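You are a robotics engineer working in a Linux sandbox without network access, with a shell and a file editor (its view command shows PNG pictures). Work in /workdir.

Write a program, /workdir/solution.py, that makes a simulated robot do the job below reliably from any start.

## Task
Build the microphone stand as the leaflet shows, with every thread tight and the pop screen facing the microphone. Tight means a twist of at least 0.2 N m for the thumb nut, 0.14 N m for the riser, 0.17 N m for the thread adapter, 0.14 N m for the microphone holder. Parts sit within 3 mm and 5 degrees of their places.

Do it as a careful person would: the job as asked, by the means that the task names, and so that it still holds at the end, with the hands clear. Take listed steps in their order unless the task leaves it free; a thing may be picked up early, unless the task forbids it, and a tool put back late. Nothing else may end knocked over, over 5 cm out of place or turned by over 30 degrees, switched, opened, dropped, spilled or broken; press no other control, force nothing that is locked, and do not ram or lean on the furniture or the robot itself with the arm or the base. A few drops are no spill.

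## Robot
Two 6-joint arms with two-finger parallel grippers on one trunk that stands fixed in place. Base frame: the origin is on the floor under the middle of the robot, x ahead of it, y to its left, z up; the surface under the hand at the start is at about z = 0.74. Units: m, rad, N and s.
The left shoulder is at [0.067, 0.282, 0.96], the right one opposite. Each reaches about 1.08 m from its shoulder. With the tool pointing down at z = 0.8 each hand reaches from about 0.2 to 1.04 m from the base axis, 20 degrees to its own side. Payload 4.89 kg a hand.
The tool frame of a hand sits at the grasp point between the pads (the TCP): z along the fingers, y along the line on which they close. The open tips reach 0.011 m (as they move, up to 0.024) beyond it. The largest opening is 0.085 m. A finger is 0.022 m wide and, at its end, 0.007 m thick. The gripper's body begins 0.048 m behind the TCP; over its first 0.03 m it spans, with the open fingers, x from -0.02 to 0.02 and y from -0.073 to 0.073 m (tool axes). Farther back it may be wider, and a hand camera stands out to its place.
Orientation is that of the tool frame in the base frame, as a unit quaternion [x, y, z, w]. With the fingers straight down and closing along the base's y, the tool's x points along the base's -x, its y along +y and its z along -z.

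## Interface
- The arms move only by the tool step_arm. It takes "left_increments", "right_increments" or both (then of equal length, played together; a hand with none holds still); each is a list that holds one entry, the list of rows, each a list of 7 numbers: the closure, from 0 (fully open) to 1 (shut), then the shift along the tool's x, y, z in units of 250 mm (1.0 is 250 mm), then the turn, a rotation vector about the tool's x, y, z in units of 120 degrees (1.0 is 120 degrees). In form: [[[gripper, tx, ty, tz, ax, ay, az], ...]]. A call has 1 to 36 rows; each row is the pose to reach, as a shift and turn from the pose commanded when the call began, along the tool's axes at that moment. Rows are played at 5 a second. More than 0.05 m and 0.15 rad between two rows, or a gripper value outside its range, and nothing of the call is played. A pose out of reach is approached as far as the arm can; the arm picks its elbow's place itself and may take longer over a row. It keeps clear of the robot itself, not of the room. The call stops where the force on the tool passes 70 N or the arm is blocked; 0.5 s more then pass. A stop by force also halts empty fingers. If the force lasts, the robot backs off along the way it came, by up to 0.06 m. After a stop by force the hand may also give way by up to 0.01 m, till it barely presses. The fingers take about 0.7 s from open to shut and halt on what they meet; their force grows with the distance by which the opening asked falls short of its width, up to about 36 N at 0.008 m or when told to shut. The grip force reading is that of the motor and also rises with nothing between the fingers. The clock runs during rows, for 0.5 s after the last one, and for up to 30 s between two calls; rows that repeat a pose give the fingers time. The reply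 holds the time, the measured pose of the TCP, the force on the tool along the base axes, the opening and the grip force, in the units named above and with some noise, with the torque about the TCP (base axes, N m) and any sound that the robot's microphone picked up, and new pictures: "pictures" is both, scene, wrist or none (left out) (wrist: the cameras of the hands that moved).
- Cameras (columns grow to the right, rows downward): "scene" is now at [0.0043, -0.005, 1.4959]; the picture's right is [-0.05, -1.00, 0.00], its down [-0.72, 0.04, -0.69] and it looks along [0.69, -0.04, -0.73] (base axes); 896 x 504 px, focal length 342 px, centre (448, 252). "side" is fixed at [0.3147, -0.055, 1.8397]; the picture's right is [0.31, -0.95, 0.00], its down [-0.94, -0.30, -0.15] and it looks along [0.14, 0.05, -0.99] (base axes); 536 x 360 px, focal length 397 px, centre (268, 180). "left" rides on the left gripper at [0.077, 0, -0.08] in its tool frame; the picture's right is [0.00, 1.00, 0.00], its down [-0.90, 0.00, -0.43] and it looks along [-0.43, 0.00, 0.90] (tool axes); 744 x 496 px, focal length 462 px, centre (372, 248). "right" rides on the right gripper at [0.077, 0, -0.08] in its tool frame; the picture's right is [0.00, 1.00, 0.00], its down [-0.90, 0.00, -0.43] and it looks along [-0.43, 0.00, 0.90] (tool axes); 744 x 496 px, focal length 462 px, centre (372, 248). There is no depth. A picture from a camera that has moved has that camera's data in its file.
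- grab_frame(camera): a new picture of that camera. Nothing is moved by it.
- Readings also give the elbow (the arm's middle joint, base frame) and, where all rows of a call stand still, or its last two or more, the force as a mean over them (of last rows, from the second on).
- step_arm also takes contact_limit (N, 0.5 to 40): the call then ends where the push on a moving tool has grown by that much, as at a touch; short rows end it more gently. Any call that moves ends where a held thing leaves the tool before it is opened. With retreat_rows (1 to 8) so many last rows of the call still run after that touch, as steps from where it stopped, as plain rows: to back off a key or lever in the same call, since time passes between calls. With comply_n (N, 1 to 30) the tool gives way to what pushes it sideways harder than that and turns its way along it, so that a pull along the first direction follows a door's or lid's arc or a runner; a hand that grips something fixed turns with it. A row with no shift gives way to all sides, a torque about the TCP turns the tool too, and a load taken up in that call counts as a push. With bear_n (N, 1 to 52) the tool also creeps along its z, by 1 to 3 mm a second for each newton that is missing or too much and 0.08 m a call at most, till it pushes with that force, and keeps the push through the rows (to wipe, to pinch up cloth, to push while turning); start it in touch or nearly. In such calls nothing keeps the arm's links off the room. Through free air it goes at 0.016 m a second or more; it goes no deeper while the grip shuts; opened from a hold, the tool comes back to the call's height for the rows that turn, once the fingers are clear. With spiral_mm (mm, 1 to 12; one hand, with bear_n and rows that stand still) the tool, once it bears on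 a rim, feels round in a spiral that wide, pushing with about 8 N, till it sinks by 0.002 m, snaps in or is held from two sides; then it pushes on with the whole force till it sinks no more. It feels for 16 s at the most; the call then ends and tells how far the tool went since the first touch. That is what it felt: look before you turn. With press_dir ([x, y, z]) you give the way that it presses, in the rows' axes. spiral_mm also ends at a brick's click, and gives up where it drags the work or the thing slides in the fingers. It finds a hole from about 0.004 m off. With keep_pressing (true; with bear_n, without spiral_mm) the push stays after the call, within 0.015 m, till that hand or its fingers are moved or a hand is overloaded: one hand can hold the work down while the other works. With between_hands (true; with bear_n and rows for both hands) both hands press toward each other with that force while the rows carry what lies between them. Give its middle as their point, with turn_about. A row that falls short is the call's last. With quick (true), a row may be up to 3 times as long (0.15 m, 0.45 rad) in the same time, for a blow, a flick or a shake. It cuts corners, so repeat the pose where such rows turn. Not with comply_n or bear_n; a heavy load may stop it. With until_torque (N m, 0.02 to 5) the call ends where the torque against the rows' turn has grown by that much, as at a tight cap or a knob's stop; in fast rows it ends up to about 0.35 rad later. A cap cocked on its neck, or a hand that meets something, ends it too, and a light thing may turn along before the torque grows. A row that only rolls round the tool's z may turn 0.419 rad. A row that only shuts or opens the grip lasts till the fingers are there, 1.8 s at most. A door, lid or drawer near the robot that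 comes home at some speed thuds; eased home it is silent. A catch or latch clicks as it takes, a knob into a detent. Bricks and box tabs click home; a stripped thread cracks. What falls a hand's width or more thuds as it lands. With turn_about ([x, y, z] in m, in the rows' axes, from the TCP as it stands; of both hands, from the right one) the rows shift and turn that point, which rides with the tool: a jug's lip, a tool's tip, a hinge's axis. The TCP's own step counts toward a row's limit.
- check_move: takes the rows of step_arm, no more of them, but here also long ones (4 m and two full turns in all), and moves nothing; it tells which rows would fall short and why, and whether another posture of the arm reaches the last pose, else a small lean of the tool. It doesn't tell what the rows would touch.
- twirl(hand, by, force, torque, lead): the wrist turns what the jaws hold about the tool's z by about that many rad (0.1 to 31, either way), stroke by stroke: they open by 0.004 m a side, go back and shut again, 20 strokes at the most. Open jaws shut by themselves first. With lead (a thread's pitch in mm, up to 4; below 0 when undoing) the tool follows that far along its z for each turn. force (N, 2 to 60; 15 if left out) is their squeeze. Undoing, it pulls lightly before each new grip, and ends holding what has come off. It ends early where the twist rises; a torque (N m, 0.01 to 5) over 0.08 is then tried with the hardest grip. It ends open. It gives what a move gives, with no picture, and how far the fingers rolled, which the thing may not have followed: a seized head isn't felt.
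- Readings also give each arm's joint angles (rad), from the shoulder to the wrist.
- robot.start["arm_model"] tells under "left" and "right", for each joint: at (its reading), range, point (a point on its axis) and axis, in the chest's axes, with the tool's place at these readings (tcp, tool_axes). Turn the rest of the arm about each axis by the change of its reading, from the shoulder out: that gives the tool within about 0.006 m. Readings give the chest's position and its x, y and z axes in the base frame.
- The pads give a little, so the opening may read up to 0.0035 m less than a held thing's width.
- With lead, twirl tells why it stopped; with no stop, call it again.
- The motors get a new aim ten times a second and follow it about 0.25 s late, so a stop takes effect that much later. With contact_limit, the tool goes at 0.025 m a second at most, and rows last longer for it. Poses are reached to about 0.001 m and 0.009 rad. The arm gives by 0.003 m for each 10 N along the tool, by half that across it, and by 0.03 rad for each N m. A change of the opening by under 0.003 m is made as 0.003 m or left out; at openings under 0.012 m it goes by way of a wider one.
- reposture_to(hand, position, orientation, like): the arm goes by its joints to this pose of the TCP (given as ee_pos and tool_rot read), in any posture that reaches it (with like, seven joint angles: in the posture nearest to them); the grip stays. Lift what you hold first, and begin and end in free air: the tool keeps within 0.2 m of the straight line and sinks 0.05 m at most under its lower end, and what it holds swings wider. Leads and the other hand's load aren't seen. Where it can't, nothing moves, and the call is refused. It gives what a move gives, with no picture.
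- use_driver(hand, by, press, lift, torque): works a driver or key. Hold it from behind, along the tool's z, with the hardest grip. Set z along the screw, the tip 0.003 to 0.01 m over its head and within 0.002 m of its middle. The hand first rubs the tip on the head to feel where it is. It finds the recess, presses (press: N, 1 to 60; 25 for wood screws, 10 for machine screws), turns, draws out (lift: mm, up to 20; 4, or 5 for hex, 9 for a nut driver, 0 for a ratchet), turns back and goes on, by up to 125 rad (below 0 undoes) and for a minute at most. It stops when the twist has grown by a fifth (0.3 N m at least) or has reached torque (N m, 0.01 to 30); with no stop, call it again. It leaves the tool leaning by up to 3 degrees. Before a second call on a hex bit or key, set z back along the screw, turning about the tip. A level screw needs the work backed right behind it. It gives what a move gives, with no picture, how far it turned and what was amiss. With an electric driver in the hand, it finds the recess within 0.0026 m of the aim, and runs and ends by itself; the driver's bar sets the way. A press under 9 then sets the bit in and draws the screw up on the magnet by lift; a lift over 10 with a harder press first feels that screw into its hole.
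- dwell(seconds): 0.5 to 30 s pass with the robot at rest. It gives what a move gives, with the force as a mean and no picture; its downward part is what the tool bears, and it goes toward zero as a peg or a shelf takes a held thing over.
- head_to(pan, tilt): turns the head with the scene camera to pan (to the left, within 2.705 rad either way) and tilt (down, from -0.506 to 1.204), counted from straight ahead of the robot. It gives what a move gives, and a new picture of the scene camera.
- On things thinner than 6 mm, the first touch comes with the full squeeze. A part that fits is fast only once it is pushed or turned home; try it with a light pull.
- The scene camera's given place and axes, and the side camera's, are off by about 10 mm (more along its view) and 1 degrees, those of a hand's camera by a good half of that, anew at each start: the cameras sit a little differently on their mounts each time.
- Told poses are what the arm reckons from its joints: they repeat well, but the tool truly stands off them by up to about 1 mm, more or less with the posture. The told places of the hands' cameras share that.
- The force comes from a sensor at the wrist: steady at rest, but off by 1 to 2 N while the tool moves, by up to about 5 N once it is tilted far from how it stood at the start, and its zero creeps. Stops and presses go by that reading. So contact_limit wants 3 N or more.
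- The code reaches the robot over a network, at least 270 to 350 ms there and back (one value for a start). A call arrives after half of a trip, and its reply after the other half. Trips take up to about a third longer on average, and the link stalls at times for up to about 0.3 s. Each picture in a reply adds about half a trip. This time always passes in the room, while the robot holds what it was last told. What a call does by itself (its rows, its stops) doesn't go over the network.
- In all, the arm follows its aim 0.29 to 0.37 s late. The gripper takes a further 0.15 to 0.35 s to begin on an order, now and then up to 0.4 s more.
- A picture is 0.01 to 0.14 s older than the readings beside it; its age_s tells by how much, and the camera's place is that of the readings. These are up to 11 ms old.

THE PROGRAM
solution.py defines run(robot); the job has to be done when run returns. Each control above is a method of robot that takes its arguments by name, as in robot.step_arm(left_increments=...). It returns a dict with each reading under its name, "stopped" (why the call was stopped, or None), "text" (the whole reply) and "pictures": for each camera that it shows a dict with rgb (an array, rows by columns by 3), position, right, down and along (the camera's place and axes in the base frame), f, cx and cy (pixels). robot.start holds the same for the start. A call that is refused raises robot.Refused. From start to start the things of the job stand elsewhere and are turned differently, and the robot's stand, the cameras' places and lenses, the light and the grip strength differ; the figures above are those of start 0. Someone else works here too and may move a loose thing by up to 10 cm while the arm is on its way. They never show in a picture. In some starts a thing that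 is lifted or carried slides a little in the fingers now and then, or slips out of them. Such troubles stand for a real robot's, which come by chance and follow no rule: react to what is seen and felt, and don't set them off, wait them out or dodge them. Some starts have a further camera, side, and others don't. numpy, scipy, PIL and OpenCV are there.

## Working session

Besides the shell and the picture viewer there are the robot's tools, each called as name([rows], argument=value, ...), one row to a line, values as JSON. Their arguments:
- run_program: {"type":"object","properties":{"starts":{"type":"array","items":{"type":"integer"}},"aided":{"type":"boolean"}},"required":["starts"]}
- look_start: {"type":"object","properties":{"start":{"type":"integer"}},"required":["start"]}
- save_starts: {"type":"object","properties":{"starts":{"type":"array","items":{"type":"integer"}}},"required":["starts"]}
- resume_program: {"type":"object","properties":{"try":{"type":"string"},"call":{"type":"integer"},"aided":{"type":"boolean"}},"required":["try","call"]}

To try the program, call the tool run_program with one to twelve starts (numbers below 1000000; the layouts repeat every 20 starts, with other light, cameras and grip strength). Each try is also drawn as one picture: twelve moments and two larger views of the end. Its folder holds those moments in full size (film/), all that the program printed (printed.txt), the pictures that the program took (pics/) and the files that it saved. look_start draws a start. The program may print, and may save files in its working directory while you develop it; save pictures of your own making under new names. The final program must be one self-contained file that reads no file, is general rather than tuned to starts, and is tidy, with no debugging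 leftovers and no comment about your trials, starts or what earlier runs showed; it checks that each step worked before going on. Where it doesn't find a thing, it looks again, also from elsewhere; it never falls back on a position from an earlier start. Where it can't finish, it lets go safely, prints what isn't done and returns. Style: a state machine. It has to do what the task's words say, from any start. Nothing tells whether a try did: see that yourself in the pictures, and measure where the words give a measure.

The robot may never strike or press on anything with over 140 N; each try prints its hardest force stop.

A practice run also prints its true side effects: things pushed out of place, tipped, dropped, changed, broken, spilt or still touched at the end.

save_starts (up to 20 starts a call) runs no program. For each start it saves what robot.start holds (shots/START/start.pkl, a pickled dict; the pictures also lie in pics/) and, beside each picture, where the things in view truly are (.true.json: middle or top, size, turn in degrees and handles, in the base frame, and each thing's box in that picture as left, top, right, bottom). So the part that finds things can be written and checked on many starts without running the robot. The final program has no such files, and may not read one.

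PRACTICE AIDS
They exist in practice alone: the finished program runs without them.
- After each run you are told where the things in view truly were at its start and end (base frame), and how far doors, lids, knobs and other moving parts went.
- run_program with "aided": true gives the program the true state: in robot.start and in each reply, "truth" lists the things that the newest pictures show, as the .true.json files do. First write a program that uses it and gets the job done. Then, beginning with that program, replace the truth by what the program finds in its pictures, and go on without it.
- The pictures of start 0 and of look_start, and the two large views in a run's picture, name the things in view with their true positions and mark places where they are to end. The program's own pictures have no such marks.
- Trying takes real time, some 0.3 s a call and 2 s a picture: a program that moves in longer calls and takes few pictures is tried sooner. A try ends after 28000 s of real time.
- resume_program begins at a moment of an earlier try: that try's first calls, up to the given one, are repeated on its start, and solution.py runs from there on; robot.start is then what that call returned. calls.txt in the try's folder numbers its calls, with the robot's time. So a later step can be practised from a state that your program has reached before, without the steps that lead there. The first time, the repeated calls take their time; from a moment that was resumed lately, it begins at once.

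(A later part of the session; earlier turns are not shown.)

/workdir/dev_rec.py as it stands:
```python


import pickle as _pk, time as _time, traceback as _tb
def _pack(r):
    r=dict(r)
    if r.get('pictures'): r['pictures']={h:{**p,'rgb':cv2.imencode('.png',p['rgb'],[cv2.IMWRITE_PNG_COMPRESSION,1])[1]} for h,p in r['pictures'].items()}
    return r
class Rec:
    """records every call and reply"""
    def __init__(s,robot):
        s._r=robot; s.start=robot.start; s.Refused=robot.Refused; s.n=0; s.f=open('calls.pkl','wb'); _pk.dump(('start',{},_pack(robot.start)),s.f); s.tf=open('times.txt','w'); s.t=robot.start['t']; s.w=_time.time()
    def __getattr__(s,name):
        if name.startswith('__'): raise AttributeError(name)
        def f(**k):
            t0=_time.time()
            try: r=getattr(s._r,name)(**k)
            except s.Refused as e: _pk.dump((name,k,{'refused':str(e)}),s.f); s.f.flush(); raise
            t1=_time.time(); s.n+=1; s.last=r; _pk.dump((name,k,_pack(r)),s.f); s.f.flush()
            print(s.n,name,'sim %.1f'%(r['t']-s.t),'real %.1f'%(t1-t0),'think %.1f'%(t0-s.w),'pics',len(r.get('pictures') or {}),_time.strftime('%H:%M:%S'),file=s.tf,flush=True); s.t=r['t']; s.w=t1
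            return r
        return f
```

run_program(starts=[20,39,41,43,45,47,48,50,52,53,54,55])

```text
start 20: the program ran to its end; ended at 1994 s after 357 calls; force stops 0; side effects: none; picture: runs/018_start20/film.png
truly, at the start (base frame, m): stand base middle [0.563, -0.035, 0.771], turned -10.0 degrees; three-armed plate middle [0.712, 0.166, 0.763], turned 179.0 degrees; rubber bush middle [0.581, 0.205, 0.755], turned -2.0 degrees; rubber bush middle [0.592, 0.316, 0.755], turned 163.0 degrees; load washer middle [0.51, 0.255, 0.758], turned -90.0 degrees; rubber bush middle [0.603, 0.136, 0.755], turned 28.0 degrees; rubber bush middle [0.561, 0.164, 0.755], turned -166.0 degrees; load washer middle [0.565, 0.255, 0.758], turned -90.0 degrees; rubber bush middle [0.666, 0.244, 0.755], turned 80.0 degrees; rubber bush middle [0.526, 0.371, 0.75], turned -173.0 degrees; load washer middle [0.62, 0.255, 0.758], turned -90.0 degrees; blue collar middle [0.518, -0.279, 0.758], turned -90.0 degrees; grey microphone middle [0.502, -0.379, 0.798], turned 1.0 degrees; blue windscreen middle [0.721, -0.333, 0.771], turned -173.0 degrees; pop screen middle [0.698, -0.25, 0.865], turned -90.0 degrees; thumb nut middle [0.675, 0.316, 0.756], turned -91.0 degrees
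truly, at the end (base frame, m): stand base middle [0.563, -0.035, 0.771], turned -10.0 degrees; three-armed plate middle [0.549, -0.039, 0.786], turned 110.0 degrees; rubber bush middle [0.512, -0.053, 0.766], turned 3.0 degrees; rubber bush middle [0.572, 0.018, 0.766], turned 63.0 degrees; load washer middle [0.512, -0.053, 0.792], turned -71.0 degrees; rubber bush middle [0.604, -0.069, 0.766], turned 168.0 degrees; rubber bush middle [0.572, 0.018, 0.784], turned 36.0 degrees; load washer middle [0.604, -0.069, 0.792], turned 94.0 degrees; rubber bush middle [0.604, -0.069, 0.784], turned -112.0 degrees; rubber bush middle [0.512, -0.054, 0.784], turned 9.0 degrees; load washer middle [0.571, 0.018, 0.792], turned -162.0 degrees; blue collar middle [0.562, -0.034, 0.832], turned -76.0 degrees; grey microphone middle [0.562, -0.034, 0.917], turned 36.0 degrees; blue windscreen middle [0.562, -0.034, 0.959], turned -137.0 degrees; pop screen middle [0.552, -0.094, 0.876], turned 170.0 degrees; thumb nut middle [0.604, -0.069, 0.801], turned 25.0 degrees
pick: the bush isn't where it was seen
mount: forced drop of the pop screen
the stand is built

start 39: the program ran to its end; ended at 2342 s after 369 calls; force stops 0; side effects: none; picture: runs/018_start39/film.png
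truly, at the start (base frame, m): stand base middle [0.491, -0.031, 0.771], turned -129.0 degrees; three-armed plate middle [0.649, 0.23, 0.77], turned -90.0 degrees; rubber bush middle [0.46, 0.135, 0.755], turned -90.0 degrees; rubber bush middle [0.452, 0.202, 0.755], turned 29.0 degrees; load washer middle [0.46, 0.255, 0.758], turned -90.0 degrees; rubber bush middle [0.627, 0.143, 0.755], turned 124.0 degrees; rubber bush middle [0.618, 0.324, 0.755], turned 131.0 degrees; load washer middle [0.515, 0.255, 0.758], turned -90.0 degrees; rubber bush middle [0.557, 0.182, 0.755], turned 39.0 degrees; rubber bush middle [0.587, 0.388, 0.746], turned -163.0 degrees; load washer middle [0.57, 0.255, 0.758], turned -90.0 degrees; blue collar middle [0.464, -0.307, 0.758], turned -81.0 degrees; grey microphone middle [0.627, -0.377, 0.798], turned 7.0 degrees; blue windscreen middle [0.549, -0.365, 0.771], turned -81.0 degrees; pop screen middle [0.637, -0.25, 0.865], turned -81.0 degrees; thumb nut middle [0.512, 0.164, 0.756], turned 153.0 degrees
truly, at the end (base frame, m): stand base middle [0.49, -0.031, 0.771], turned -129.0 degrees; three-armed plate middle [0.502, -0.039, 0.786], turned -129.0 degrees; rubber bush middle [0.44, -0.05, 0.766], turned -55.0 degrees; rubber bush middle [0.533, -0.064, 0.784], turned -118.0 degrees; load washer middle [0.44, -0.05, 0.792], turned -103.0 degrees; rubber bush middle [0.532, -0.064, 0.766], turned -85.0 degrees; rubber bush middle [0.499, 0.023, 0.766], turned 15.0 degrees; load washer middle [0.533, -0.065, 0.792], turned 17.0 degrees; rubber bush middle [0.44, -0.05, 0.784], turned 29.0 degrees; rubber bush middle [0.499, 0.023, 0.784], turned 55.0 degrees; load washer middle [0.498, 0.022, 0.792], turned 165.0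 degrees; blue collar middle [0.491, -0.031, 0.833], turned -47.0 degrees; grey microphone middle [0.491, -0.031, 0.917], turned 42.0 degrees; blue windscreen middle [0.491, -0.031, 0.959], turned -46.0 degrees; pop screen middle [0.576, -0.046, 0.746], turned -13.0 degrees; thumb nut middle [0.499, 0.023, 0.801], turned 175.0 degrees
mount: forced drop of the pop screen
choose: there is no clear way to grip a pop screen
choose: there is no clear way to grip a pop screen
choose: there is no clear way to grip a pop screen
choose: there is no clear way to grip a pop screen
choose: there is no clear way to grip a pop screen
choose: there is no clear way to grip a pop screen
choose: there is no clear way to grip a pop screen
choose: there is no clear way to grip a pop screen
choose: there is no clear way to grip a pop screen
choose: there is no clear way to grip a pop screen
choose: there is no clear way to grip a pop screen
choose: there is no clear way to grip a pop screen
not mounted: pop screen

start 41: the program ran to its end; ended at 2442 s after 455 calls; force stops 0; side effects: none; picture: runs/018_start41/film.png
truly, at the start (base frame, m): stand base middle [0.708, -0.034, 0.771], turned -162.0 degrees; three-armed plate middle [0.807, 0.261, 0.766], turned 177.0 degrees; rubber bush middle [0.558, 0.134, 0.755], turned -90.0 degrees; rubber bush middle [0.671, 0.204, 0.755], turned 88.0 degrees; load washer middle [0.558, 0.254, 0.758], turned -90.0 degrees; rubber bush middle [0.63, 0.195, 0.755], turned 51.0 degrees; rubber bush middle [0.701, 0.317, 0.755], turned -121.0 degrees; load washer middle [0.613, 0.254, 0.758], turned -90.0 degrees; rubber bush middle [0.691, 0.389, 0.746], turned -73.0 degrees; rubber bush middle [0.72, 0.134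, 0.755], turned -136.0 degrees; load washer middle [0.668, 0.254, 0.758], turned -90.0 degrees; blue collar middle [0.57, -0.28, 0.758], turned -90.0 degrees; grey microphone middle [0.645, -0.28, 0.798], turned -90.0 degrees; blue windscreen middle [0.601, -0.373, 0.771], turned -130.0 degrees; pop screen middle [0.75, -0.25, 0.865], turned -90.0 degrees; thumb nut middle [0.559, 0.175, 0.757], turned -162.0 degrees
truly, at the end (base frame, m): stand base middle [0.708, -0.034, 0.771], turned -162.0 degrees; three-armed plate middle [0.712, -0.048, 0.786], turned -163.0 degrees; rubber bush middle [0.656, -0.022, 0.784], turned -56.0 degrees; rubber bush middle [0.725, -0.086, 0.784], turned 119.0 degrees; load washer middle [0.656, -0.022, 0.792], turned -133.0 degrees; rubber bush middle [0.745, 0.006, 0.766], turned -84.0 degrees; rubber bush middle [0.724, -0.085, 0.766], turned -13.0 degrees; load washer middle [0.744, 0.006, 0.792], turned 96.0 degrees; rubber bush middle [0.745, 0.006, 0.784], turned 109.0 degrees; rubber bush middle [0.655, -0.022, 0.766], turned -134.0 degrees; load washer middle [0.725, -0.085, 0.792], turned -53.0 degrees; blue collar middle [0.707, -0.035, 0.832], turned -75.0 degrees; grey microphone middle [0.708, -0.035, 0.917], turned -57.0 degrees; blue windscreen middle [0.708, -0.035, 0.959], turned -97.0 degrees; pop screen middle [0.69, 0.023, 0.876], turned 18.0 degrees; thumb nut middle [0.725, -0.085, 0.801], turned -11.0 degrees
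mount: forced drop of the plate
pick: the nut isn't where it was seen
mount: the collar didn't go onto its place
mount: forced drop of the adapter
mount: forced drop of the pop screen
the stand is built

start 43: the program ran to its end; ended at 2222 s after 414 calls; force stops 0; side effects: none; picture: runs/018_start43/film.png
truly, at the start (base frame, m): stand base middle [0.59, 0.056, 0.771], turned 83.0 degrees; three-armed plate middle [0.636, 0.241, 0.763], turned 66.0 degrees; rubber bush middle [0.46, 0.235, 0.755], turned -90.0 degrees; rubber bush middle [0.46, 0.29, 0.755], turned -90.0 degrees; load washer middle [0.46, 0.355, 0.758], turned -90.0 degrees; rubber bush middle [0.515, 0.235, 0.755], turned -90.0 degrees; rubber bush middle [0.521, 0.309, 0.755], turned 18.0 degrees; load washer middle [0.515, 0.355, 0.758], turned -90.0 degrees; rubber bush middle [0.643, 0.453, 0.755], turned -93.0 degrees; rubber bush middle [0.454, 0.487, 0.746], turned -91.0 degrees; load washer middle [0.57, 0.355, 0.758], turned -90.0 degrees; blue collar middle [0.47, -0.18, 0.758], turned -90.0 degrees; grey microphone middle [0.479, -0.271, 0.798], turned -98.0 degrees; blue windscreen middle [0.569, -0.28, 0.771], turned 88.0 degrees; pop screen middle [0.65, -0.15, 0.865], turned -90.0 degrees; thumb nut middle [0.526, 0.407, 0.756], turned -54.0 degrees
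truly, at the end (base frame, m): stand base middle [0.589, 0.056, 0.771], turned 83.0 degrees; three-armed plate middle [0.576, 0.057, 0.786], turned 83.0 degrees; rubber bush middle [0.622, 0.099, 0.766], turned 159.0 degrees; rubber bush middle [0.536, 0.063, 0.766], turned -97.0 degrees; load washer middle [0.61, 0.006, 0.792], turned -72.0 degrees; rubber bush middle [0.611, 0.006, 0.766], turned 25.0 degrees; rubber bush middle [0.622, 0.1, 0.784], turned -168.0 degrees; load washer middle [0.622, 0.099, 0.792], turned 84.0 degrees; rubber bush middle [0.61, 0.007, 0.784], turned 17.0 degrees; rubber bush middle [0.536, 0.064, 0.784], turned -156.0 degrees; load washer middle [0.536, 0.063, 0.792], turned -54.0 degrees; blue collar middle [0.59, 0.056, 0.833], turned -72.0 degrees; grey microphone middle [0.589, 0.055, 0.917], turned -84.0 degrees; blue windscreen middle [0.589, 0.055, 0.959], turned 111.0 degrees; pop screen middle [0.649, 0.049, 0.876], turned -96.0 degrees; thumb nut middle [0.622, 0.1, 0.801], turned -32.0 degrees
mount: forced drop of the nut
mount: forced drop of the microphone
mount: forced drop of the pop screen
the stand is built

start 45: the program ran to its end; ended at 2371 s after 428 calls; force stops 0; side effects: ms screen on the floor; picture: runs/018_start45/film.png
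truly, at the start (base frame, m): stand base middle [0.573, -0.004, 0.771], turned -10.0 degrees; three-armed plate middle [0.772, 0.251, 0.769], turned 9.0 degrees; rubber bush middle [0.62, 0.415, 0.75], turned -21.0 degrees; rubber bush middle [0.554, 0.238, 0.755], turned -92.0 degrees; load washer middle [0.557, 0.303, 0.758], turned -92.0 degrees; rubber bush middle [0.607, 0.181, 0.755], turned -92.0 degrees; rubber bush middle [0.609, 0.236, 0.755], turned -92.0 degrees; load washer middle [0.612, 0.301, 0.758], turned -92.0 degrees; rubber bush middle [0.677, 0.209, 0.755], turned 90.0 degrees; rubber bush middle [0.668, 0.255, 0.755], turned 80.0 degrees; load washer middle [0.667, 0.299, 0.758], turned -92.0 degrees; blue collar middle [0.571, -0.234, 0.758], turned -86.0 degrees; grey microphone middle [0.646, -0.23, 0.798], turned -86.0 degrees; blue windscreen middle [0.743, -0.345, 0.768], turned -24.0 degrees; pop screen middle [0.749, -0.193, 0.865], turned -86.0 degrees; thumb nut middle [0.569, 0.439, 0.747], turned -103.0 degrees
truly, at the end (base frame, m): stand base middle [0.573, -0.004, 0.771], turned -10.0 degrees; three-armed plate middle [0.576, 0.009, 0.786], turned -10.0 degrees; rubber bush middle [0.522, -0.023, 0.784], turned 133.0 degrees; rubber bush middle [0.582, 0.049, 0.766], turned -176.0 degrees; load washer middle [0.582, 0.049, 0.792], turned 163.0 degrees; rubber bush middle [0.614, -0.039, 0.766], turned 50.0 degrees; rubber bush middle [0.522, -0.023, 0.766], turned -71.0 degrees; load washer middle [0.522, -0.023, 0.792], turned -87.0 degrees; rubber bush middle [0.582, 0.049, 0.784], turned -68.0 degrees; rubber bush middle [0.615, -0.039, 0.784], turned 130.0 degrees; load washer middle [0.614, -0.039, 0.792], turned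 22.0 degrees; blue collar middle [0.573, -0.005, 0.833], turned -1.0 degrees; grey microphone middle [0.573, -0.004, 0.917], turned -66.0 degrees; blue windscreen middle [0.574, -0.005, 0.959], turned 47.0 degrees; pop screen middle [0.582, 0.207, 0.006], turned -12.0 degrees; thumb nut middle [0.582, 0.049, 0.801], turned 171.0 degrees
mount: forced drop of the plate
mount: forced drop of the collar
mount: forced drop of the pop screen
no pop screen is to be seen
not mounted: pop screen

start 47: the program ran to its end; ended at 2004 s after 346 calls; force stops 0; side effects: none; picture: runs/018_start47/film.png
truly, at the start (base frame, m): stand base middle [0.572, -0.049, 0.771], turned -19.0 degrees; three-armed plate middle [0.626, 0.203, 0.763], turned -77.0 degrees; rubber bush middle [0.41, 0.135, 0.755], turned -90.0 degrees; rubber bush middle [0.41, 0.19, 0.755], turned -90.0 degrees; load washer middle [0.41, 0.255, 0.758], turned -90.0 degrees; rubber bush middle [0.577, 0.326, 0.755], turned -99.0 degrees; rubber bush middle [0.504, 0.213, 0.755], turned -81.0 degrees; load washer middle [0.465, 0.255, 0.758], turned -90.0 degrees; rubber bush middle [0.52, 0.135, 0.755], turned -90.0 degrees; rubber bush middle [0.448, 0.309, 0.755], turned -145.0 degrees; load washer middle [0.52, 0.255, 0.758], turned -90.0 degrees; blue collar middle [0.411, -0.294, 0.758], turned -91.0 degrees; grey microphone middle [0.539, -0.328, 0.798], turned -32.0 degrees; blue windscreen middle [0.459, -0.385, 0.771], turned -125.0 degrees; pop screen middle [0.591, -0.268, 0.865], turned -91.0 degrees; thumb nut middle [0.41, 0.376, 0.747], turned 153.0 degrees
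truly, at the end (base frame, m): stand base middle [0.571, -0.049, 0.771], turned -19.0 degrees; three-armed plate middle [0.581, -0.059, 0.786], turned -139.0 degrees; rubber bush middle [0.607, -0.09, 0.766], turned 56.0 degrees; rubber bush middle [0.59, 0.002, 0.766], turned 176.0 degrees; load washer middle [0.518, -0.059, 0.792], turned -78.0 degrees; rubber bush middle [0.607, -0.09, 0.784], turned 17.0 degrees; rubber bush middle [0.519, -0.059, 0.784], turned -11.0 degrees; load washer middle [0.607, -0.09, 0.792], turned 26.0 degrees; rubber bush middle [0.518, -0.059, 0.766], turned -64.0 degrees; rubber bush middle [0.59, 0.002, 0.784], turned 91.0 degrees; load washer middle [0.59, 0.001, 0.792], turned 174.0 degrees; blue collar middle [0.572, -0.049, 0.832], turned -66.0 degrees; grey microphone middle [0.539, -0.328, 0.798], turned -32.0 degrees; blue windscreen middle [0.459, -0.385, 0.771], turned -125.0 degrees; pop screen middle [0.591, -0.268, 0.865], turned -91.0 degrees; thumb nut middle [0.589, 0.002, 0.801], turned 28.0 degrees
mount: forced drop of the nut
mount: the adapter didn't go onto its place
mount: forced drop of the holder
no holder is to be seen
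not mounted: holder, microphone, windscreen, pop screen

start 48: the program ran to its end; ended at 2376 s after 451 calls; force stops 0; side effects: none; picture: runs/018_start48/film.png
truly, at the start (base frame, m): stand base middle [0.5, 0.011, 0.771], turned 90.0 degrees; three-armed plate middle [0.717, 0.319, 0.76], turned -19.0 degrees; rubber bush middle [0.46, 0.185, 0.755], turned -90.0 degrees; rubber bush middle [0.615, 0.284, 0.755], turned -148.0 degrees; load washer middle [0.46, 0.305, 0.758], turned -90.0 degrees; rubber bush middle [0.561, 0.437, 0.746], turned -141.0 degrees; rubber bush middle [0.515, 0.24, 0.755], turned -90.0 degrees; load washer middle [0.515, 0.305, 0.758], turned -90.0 degrees; rubber bush middle [0.57, 0.185, 0.755], turned -90.0 degrees; rubber bush middle [0.57, 0.24, 0.755], turned -90.0 degrees; load washer middle [0.57, 0.305, 0.758], turned -90.0 degrees; blue collar middle [0.476, -0.232, 0.758], turned -87.0 degrees; grey microphone middle [0.521, -0.298, 0.798], turned -115.0 degrees; blue windscreen middle [0.591, -0.327, 0.771], turned 28.0 degrees; pop screen middle [0.654, -0.194, 0.865], turned -87.0 degrees; thumb nut middle [0.46, 0.37, 0.756], turned -90.0 degrees
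truly, at the end (base frame, m): stand base middle [0.5, 0.011, 0.771], turned 90.0 degrees; three-armed plate middle [0.507, 0.022, 0.786], turned -30.0 degrees; rubber bush middle [0.526, -0.036, 0.766], turned 31.0 degrees; rubber bush middle [0.445, 0.01, 0.766], turned -147.0 degrees; load washer middle [0.526, 0.058, 0.792], turned 147.0 degrees; rubber bush middle [0.527, -0.036, 0.784], turned -101.0 degrees; rubber bush middle [0.446, 0.01, 0.784], turned -135.0 degrees; load washer middle [0.446, 0.01, 0.792], turned -108.0 degrees; rubber bush middle [0.526, 0.057, 0.766], turned 166.0 degrees; rubber bush middle [0.527, 0.057, 0.784], turned 168.0 degrees; load washer middle [0.527, -0.036, 0.792], turned 15.0 degrees; blue collar middle [0.5, 0.011, 0.832], turned -61.0 degrees; grey microphone middle [0.5, 0.011, 0.917], turned 120.0 degrees; blue windscreen middle [0.5, 0.011, 0.959], turned 58.0 degrees; pop screen middle [0.56, 0.011, 0.876], turned 90.0 degrees; thumb nut middle [0.526, 0.057, 0.801], turned -135.0 degrees
mount: forced drop of the riser
mount: forced drop of the microphone
mount: forced drop of the pop screen
mount: the pop screen didn't go onto its place
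mount: the base wasn't where it was seen
mount: the base wasn't where it was seen
the stand is built

start 50: the program ran to its end; ended at 2239 s after 413 calls; force stops 0; side effects: none; picture: runs/018_start50/film.png
truly, at the start (base frame, m): stand base middle [0.561, -0.035, 0.771], turned 125.0 degrees; three-armed plate middle [0.698, 0.23, 0.77], turned -90.0 degrees; rubber bush middle [0.503, 0.155, 0.755], turned -171.0 degrees; rubber bush middle [0.582, 0.195, 0.755], turned -102.0 degrees; load washer middle [0.51, 0.255, 0.758], turned -90.0 degrees; rubber bush middle [0.565, 0.135, 0.755], turned -90.0 degrees; rubber bush middle [0.673, 0.14, 0.755], turned -163.0 degrees; load washer middle [0.565, 0.255, 0.758], turned -90.0 degrees; rubber bush middle [0.62, 0.135, 0.755], turned -90.0 degrees; rubber bush middle [0.551, 0.325, 0.755], turned -178.0 degrees; load washer middle [0.62, 0.255, 0.758], turned -90.0 degrees; blue collar middle [0.513, -0.306, 0.758], turned -86.0 degrees; grey microphone middle [0.67, -0.362, 0.798], turned 101.0 degrees; blue windscreen middle [0.59, -0.394, 0.771], turned 39.0 degrees; pop screen middle [0.69, -0.263, 0.865], turned -86.0 degrees; thumb nut middle [0.554, 0.372, 0.749], turned 72.0 degrees
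truly, at the end (base frame, m): stand base middle [0.561, -0.035, 0.771], turned 124.0 degrees; three-armed plate middle [0.572, -0.04, 0.786], turned -115.0 degrees; rubber bush middle [0.61, -0.058, 0.784], turned 59.0 degrees; rubber bush middle [0.556, 0.019, 0.784], turned 167.0 degrees; load washer middle [0.556, 0.019, 0.792], turned -178.0 degrees; rubber bush middle [0.516, -0.066, 0.766], turned -43.0 degrees; rubber bush middle [0.609, -0.058, 0.766], turned 36.0 degrees; load washer middle [0.517, -0.065, 0.792], turned -84.0 degrees; rubber bush middle [0.557, 0.019, 0.766], turned -155.0 degrees; rubber bush middle [0.516, -0.065, 0.784], turned -129.0 degrees; load washer middle [0.609, -0.058, 0.792], turned 83.0 degrees; blue collar middle [0.56, -0.035, 0.833], turned -58.0 degrees; grey microphone middle [0.56, -0.034, 0.917], turned 135.0 degrees; blue windscreen middle [0.56, -0.035, 0.959], turned 74.0 degrees; pop screen middle [0.61, -0.001, 0.876], turned 124.0 degrees; thumb nut middle [0.609, -0.058, 0.801], turned 98.0 degrees
mount: forced drop of the plate
mount: the washer has slipped out of the fingers
mount: forced drop of the adapter
mount: forced drop of the pop screen
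pick: the pop screen has slipped out of the fingers
the stand is built

start 52: the program ran to its end; ended at 2105 s after 323 calls; force stops 0; side effects: none; picture: runs/018_start52/film.png
truly, at the start (base frame, m): stand base middle [0.562, -0.033, 0.771], turned 115.0 degrees; three-armed plate middle [0.644, 0.162, 0.763], turned 112.0 degrees; rubber bush middle [0.472, 0.199, 0.755], turned -119.0 degrees; rubber bush middle [0.595, 0.384, 0.746], turned 1.0 degrees; load washer middle [0.46, 0.255, 0.758], turned -90.0 degrees; rubber bush middle [0.637, 0.383, 0.746], turned -115.0 degrees; rubber bush middle [0.49, 0.324, 0.755], turned 75.0 degrees; load washer middle [0.515, 0.255, 0.758], turned -90.0 degrees; rubber bush middle [0.453, 0.291, 0.755], turned -174.0 degrees; rubber bush middle [0.508, 0.149, 0.755], turned 88.0 degrees; load washer middle [0.57, 0.255, 0.758], turned -90.0 degrees; blue collar middle [0.478, -0.28, 0.758], turned -90.0 degrees; grey microphone middle [0.538, -0.336, 0.798], turned 146.0 degrees; blue windscreen middle [0.614, -0.381, 0.771], turned 149.0 degrees; pop screen middle [0.658, -0.251, 0.865], turned -90.0 degrees; thumb nut middle [0.468, 0.388, 0.747], turned 69.0 degrees
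truly, at the end (base frame, m): stand base middle [0.562, -0.033, 0.771], turned 115.0 degrees; three-armed plate middle [0.549, -0.039, 0.786], turned 116.0 degrees; rubber bush middle [0.512, -0.056, 0.766], turned -123.0 degrees; rubber bush middle [0.513, -0.056, 0.784], turned -50.0 degrees; load washer middle [0.513, -0.056, 0.792], turned -80.0 degrees; rubber bush middle [0.606, -0.064, 0.784], turned -78.0 degrees; rubber bush middle [0.566, 0.021, 0.766], turned -18.0 degrees; load washer middle [0.606, -0.064, 0.792], turned 98.0 degrees; rubber bush middle [0.566, 0.021, 0.784], turned 164.0 degrees; rubber bush middle [0.606, -0.064, 0.766], turned -83.0 degrees; load washer middle [0.566, 0.02, 0.792], turned -158.0 degrees; blue collar middle [0.594, -0.018, 0.762], turned 147.0 degrees; grey microphone middle [0.538, -0.496, 0.789], turned 131.0 degrees; blue windscreen middle [0.614, -0.381, 0.771], turned 149.0 degrees; pop screen middle [0.658, -0.251, 0.865], turned -90.0 degrees; thumb nut middle [0.606, -0.064, 0.801], turned -169.0 degrees
mount: forced drop of the nut
pick: the collar has slipped out of the fingers
verify: the collar isn't on its place
choose: there is no clear way to grip a collar
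choose: there is no clear way to grip a collar
choose: there is no clear way to grip a collar
choose: there is no clear way to grip a collar
choose: there is no clear way to grip a collar
choose: there is no clear way to grip a collar
choose: there is no clear way to grip a collar
choose: there is no clear way to grip a collar
choose: there is no clear way to grip a collar
not mounted: collar, adapter, holder, microphone, windscreen, pop screen

start 53: the program ran to its end; ended at 2328 s after 452 calls; force stops 0; side effects: none; picture: runs/018_start53/film.png
truly, at the start (base frame, m): stand base middle [0.711, 0.016, 0.771], turned 98.0 degrees; three-armed plate middle [0.749, 0.28, 0.77], turned -90.0 degrees; rubber bush middle [0.711, 0.37, 0.755], turned 177.0 degrees; rubber bush middle [0.654, 0.432, 0.746], turned 73.0 degrees; load washer middle [0.56, 0.305, 0.758], turned -90.0 degrees; rubber bush middle [0.561, 0.185, 0.755], turned -18.0 degrees; rubber bush middle [0.696, 0.439, 0.746], turned 178.0 degrees; load washer middle [0.615, 0.305, 0.758], turned -90.0 degrees; rubber bush middle [0.723, 0.18, 0.755], turned 166.0 degrees; rubber bush middle [0.67, 0.24, 0.755], turned -90.0 degrees; load washer middle [0.67, 0.305, 0.758], turned -90.0 degrees; blue collar middle [0.574, -0.245, 0.758], turned -91.0 degrees; grey microphone middle [0.64, -0.294, 0.798], turned 161.0 degrees; blue windscreen middle [0.73, -0.323, 0.771], turned 64.0 degrees; pop screen middle [0.754, -0.219, 0.865], turned -91.0 degrees; thumb nut middle [0.61, 0.422, 0.749], turned 25.0 degrees
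truly, at the end (base frame, m): stand base middle [0.71, 0.016, 0.771], turned 98.0 degrees; three-armed plate middle [0.719, 0.005, 0.786], turned -141.0 degrees; rubber bush middle [0.743, -0.026, 0.784], turned 123.0 degrees; load washer middle [0.731, 0.067, 0.792], turned 150.0 degrees; rubber bush middle [0.73, 0.066, 0.766], turned -115.0 degrees; rubber bush middle [0.657, 0.009, 0.784], turned 123.0 degrees; load washer middle [0.744, -0.027, 0.792], turned 52.0 degrees; rubber bush middle [0.73, 0.066, 0.784], turned 10.0 degrees; rubber bush middle [0.657, 0.008, 0.766], turned -82.0 degrees; load washer middle [0.657, 0.009, 0.792], turned -113.0 degrees; blue collar middle [0.71, 0.016, 0.833], turned -91.0 degrees; grey microphone middle [0.711, 0.016, 0.917], turned -176.0 degrees; blue windscreen middle [0.53, 0.016, 0.762], turned 11.0 degrees; pop screen middle [0.754, -0.219, 0.865], turned -91.0 degrees; thumb nut middle [0.744, -0.026, 0.801], turned 18.0 degrees; thumb nut middle [0.657, 0.008, 0.801], turned 42.0 degrees
mount: the bush didn't go onto its place
pick: the fingers didn't close on the bush
mount: forced drop of the riser
mount: forced drop of the windscreen
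mount: something is in the way of the windscreen
mount: something is in the way of the windscreen
mount: something is in the way of the windscreen
mount: something is in the way of the windscreen
mount: something is in the way of the windscreen
mount: something is in the way of the windscreen
mount: the windscreen didn't go onto its place
mount: the windscreen didn't go onto its place
mount: the windscreen didn't go onto its place
not mounted: windscreen, pop screen

start 54: the program ran to its end; ended at 1939 s after 344 calls; force stops 0; side effects: none; picture: runs/018_start54/film.png
truly, at the start (base frame, m): stand base middle [0.522, -0.035, 0.771], turned -83.0 degrees; three-armed plate middle [0.621, 0.223, 0.771], turned -14.0 degrees; rubber bush middle [0.417, 0.387, 0.746], turned -36.0 degrees; rubber bush middle [0.425, 0.131, 0.755], turned 136.0 degrees; load washer middle [0.41, 0.255, 0.758], turned -90.0 degrees; rubber bush middle [0.465, 0.135, 0.755], turned -90.0 degrees; rubber bush middle [0.465, 0.19, 0.755], turned -90.0 degrees; load washer middle [0.465, 0.255, 0.758], turned -90.0 degrees; rubber bush middle [0.417, 0.336, 0.755], turned 91.0 degrees; rubber bush middle [0.52, 0.19, 0.755], turned -90.0 degrees; load washer middle [0.52, 0.255, 0.758], turned -90.0 degrees; blue collar middle [0.42, -0.28, 0.758], turned -90.0 degrees; grey microphone middle [0.499, -0.316, 0.798], turned 164.0 degrees; blue windscreen middle [0.579, -0.365, 0.771], turned -120.0 degrees; pop screen middle [0.6, -0.25, 0.865], turned -90.0 degrees; thumb nut middle [0.417, 0.297, 0.756], turned -176.0 degrees
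truly, at the end (base frame, m): stand base middle [0.522, -0.035, 0.771], turned -83.0 degrees; three-armed plate middle [0.535, -0.034, 0.786], turned -83.0 degrees; rubber bush middle [0.489, 0.008, 0.784], turned -164.0 degrees; rubber bush middle [0.501, -0.085, 0.784], turned -149.0 degrees; load washer middle [0.49, 0.008, 0.792], turned -177.0 degrees; rubber bush middle [0.501, -0.085, 0.766], turned -8.0 degrees; rubber bush middle [0.489, 0.007, 0.766], turned -127.0 degrees; load washer middle [0.501, -0.085, 0.792], turned -93.0 degrees; rubber bush middle [0.576, -0.029, 0.784], turned -156.0 degrees; rubber bush middle [0.576, -0.029, 0.766], turned 112.0 degrees; load washer middle [0.575, -0.029, 0.792], turned 56.0 degrees; blue collar middle [0.469, -0.162, 0.748], turned -80.0 degrees; grey microphone middle [0.499, -0.316, 0.798], turned 164.0 degrees; blue windscreen middle [0.579, -0.365, 0.771], turned -120.0 degrees; pop screen middle [0.6, -0.25, 0.865], turned -90.0 degrees; thumb nut middle [0.576, -0.028, 0.801], turned -14.0 degrees
mount: forced drop of the plate
mount: forced drop of the collar
choose: there is no clear way to grip a collar
choose: there is no clear way to grip a collar
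choose: there is no clear way to grip a collar
choose: there is no clear way to grip a collar
choose: there is no clear way to grip a collar
choose: there is no clear way to grip a collar
choose: there is no clear way to grip a collar
choose: there is no clear way to grip a collar
choose: there is no clear way to grip a collar
choose: there is no clear way to grip a collar
choose: there is no clear way to grip a collar
not mounted: collar, adapter, holder, microphone, windscreen, pop screen

start 55: the program ran to its end; ended at 2299 s after 422 calls; force stops 0; side effects: none; picture: runs/018_start55/film.png
truly, at the start (base frame, m): stand base middle [0.574, 0.055, 0.771], turned 129.0 degrees; three-armed plate middle [0.68, 0.37, 0.763], turned 19.0 degrees; rubber bush middle [0.543, 0.24, 0.755], turned -99.0 degrees; rubber bush middle [0.57, 0.392, 0.755], turned 155.0 degrees; load washer middle [0.462, 0.35, 0.758], turned -91.0 degrees; rubber bush middle [0.534, 0.478, 0.746], turned -9.0 degrees; rubber bush middle [0.502, 0.298, 0.755], turned -70.0 degrees; load washer middle [0.517, 0.35, 0.758], turned -91.0 degrees; rubber bush middle [0.597, 0.482, 0.746], turned -26.0 degrees; rubber bush middle [0.455, 0.259, 0.755], turned -19.0 degrees; load washer middle [0.572, 0.349, 0.758], turned -91.0 degrees; blue collar middle [0.47, -0.18, 0.758], turned -90.0 degrees; grey microphone middle [0.662, -0.225, 0.798], turned -172.0 degrees; blue windscreen middle [0.541, -0.303, 0.768], turned 77.0 degrees; pop screen middle [0.65, -0.15, 0.865], turned -90.0 degrees; thumb nut middle [0.463, 0.415, 0.756], turned -91.0 degrees
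truly, at the end (base frame, m): stand base middle [0.574, 0.056, 0.771], turned 129.0 degrees; three-armed plate middle [0.572, 0.069, 0.786], turned 9.0 degrees; rubber bush middle [0.566, 0.109, 0.766], turned -166.0 degrees; rubber bush middle [0.566, 0.109, 0.784], turned 15.0 degrees; load washer middle [0.566, 0.108, 0.792], turned -170.0 degrees; rubber bush middle [0.532, 0.022, 0.784], turned -29.0 degrees; rubber bush middle [0.625, 0.036, 0.766], turned 135.0 degrees; load washer middle [0.624, 0.036, 0.792], turned 111.0 degrees; rubber bush middle [0.532, 0.022, 0.766], turned -47.0 degrees; rubber bush middle [0.625, 0.036, 0.784], turned 34.0 degrees; load washer middle [0.532, 0.022, 0.792], turned -80.0 degrees; blue collar middle [0.574, 0.056, 0.832], turned -75.0 degrees; grey microphone middle [0.575, 0.056, 0.917], turned -145.0 degrees; blue windscreen middle [0.574, 0.056, 0.959], turned -156.0 degrees; pop screen middle [0.621, 0.094, 0.876], turned -51.0 degrees; thumb nut middle [0.532, 0.022, 0.801], turned -97.0 degrees
mount: forced drop of the washer
mount: forced drop of the adapter
mount: forced drop of the pop screen
the stand is built
```

```bash
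cd /workdir && ls && wc -l src/*.py && cat mk.sh && ls runs | tail -30
```

```text
__pycache__
a.txt
an1.py
an10.py
an11.py
an12.py
an13.py
an14.py
an15.py
an16.py
an17.py
an18.py
an19.py
an2.py
an20.py
an3.py
an4.py
an5.py
an6.py
an7.py
an8.py
an9.py
b.txt
both.sh
build.py
c.txt
cal
cmp9.py
data.py
dbg1.py
dbg2.py
dbg3.py
dbg4.py
det.txt
dev_log.py
dev_mom.py
dev_rec.py
e1.py
e2.py
e3.py
ed.py
exp2.py
exp3.py
exp4.py
exp_1.py
exp_2.py
exp_3.py
exp_a.py
exp_base.py
grab.py
lib.py
m0.pkl
meas.py
mk.sh
mont.py
new
new.pkl
o1.txt
o2.txt
old.pkl
oldA.pkl
oldB.pkl
p.out
pics
plan.txt
prof.py
rd.py
replay.py
runs
sheet.py
shots
solution.py
src
src_v1
src_v2
src_v3
src_v4
start0
t1.py
t10.py
t11.py
t12.py
t13.py
t14.py
t15.py
t16.py
t17.py
t18.py
t19.py
t2.py
t20.py
t21.py
t22.py
t23.py
t24.py
t25.py
t26.py
t27.py
t28.py
t3.py
t4.py
t5.py
t6.py
t7.py
t8.py
t9.py
t_cal.py
t_det.py
t_kin.py
t_plan.py
truth.py
v
v.png
v1.py
v177.png
v2.py
v23.png
   297 src/a_geometry.py
   173 src/b_parts.py
    60 src/b_tool.py
   244 src/c_vision.py
   159 src/d_finding.py
   252 src/d_parts.py
   233 src/e_arms.py
   554 src/f_plans.py
   454 src/g_job.py
  2426 total
#!/bin/bash
cd /workdir; cat src/*.py dev_rec.py "$@" > solution.py; python3 -m py_compile solution.py; date
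016_start28
016_start29
016_start30
016_start32
016_start33
016_start34
017_start20
017_start23
017_start31
017_start35
017_start36
017_start37
017_start38
017_start39
017_start42
017_start44
017_start46
017_start49
018_start20
018_start39
018_start41
018_start43
018_start45
018_start47
018_start48
018_start50
018_start52
018_start53
018_start54
018_start55
```

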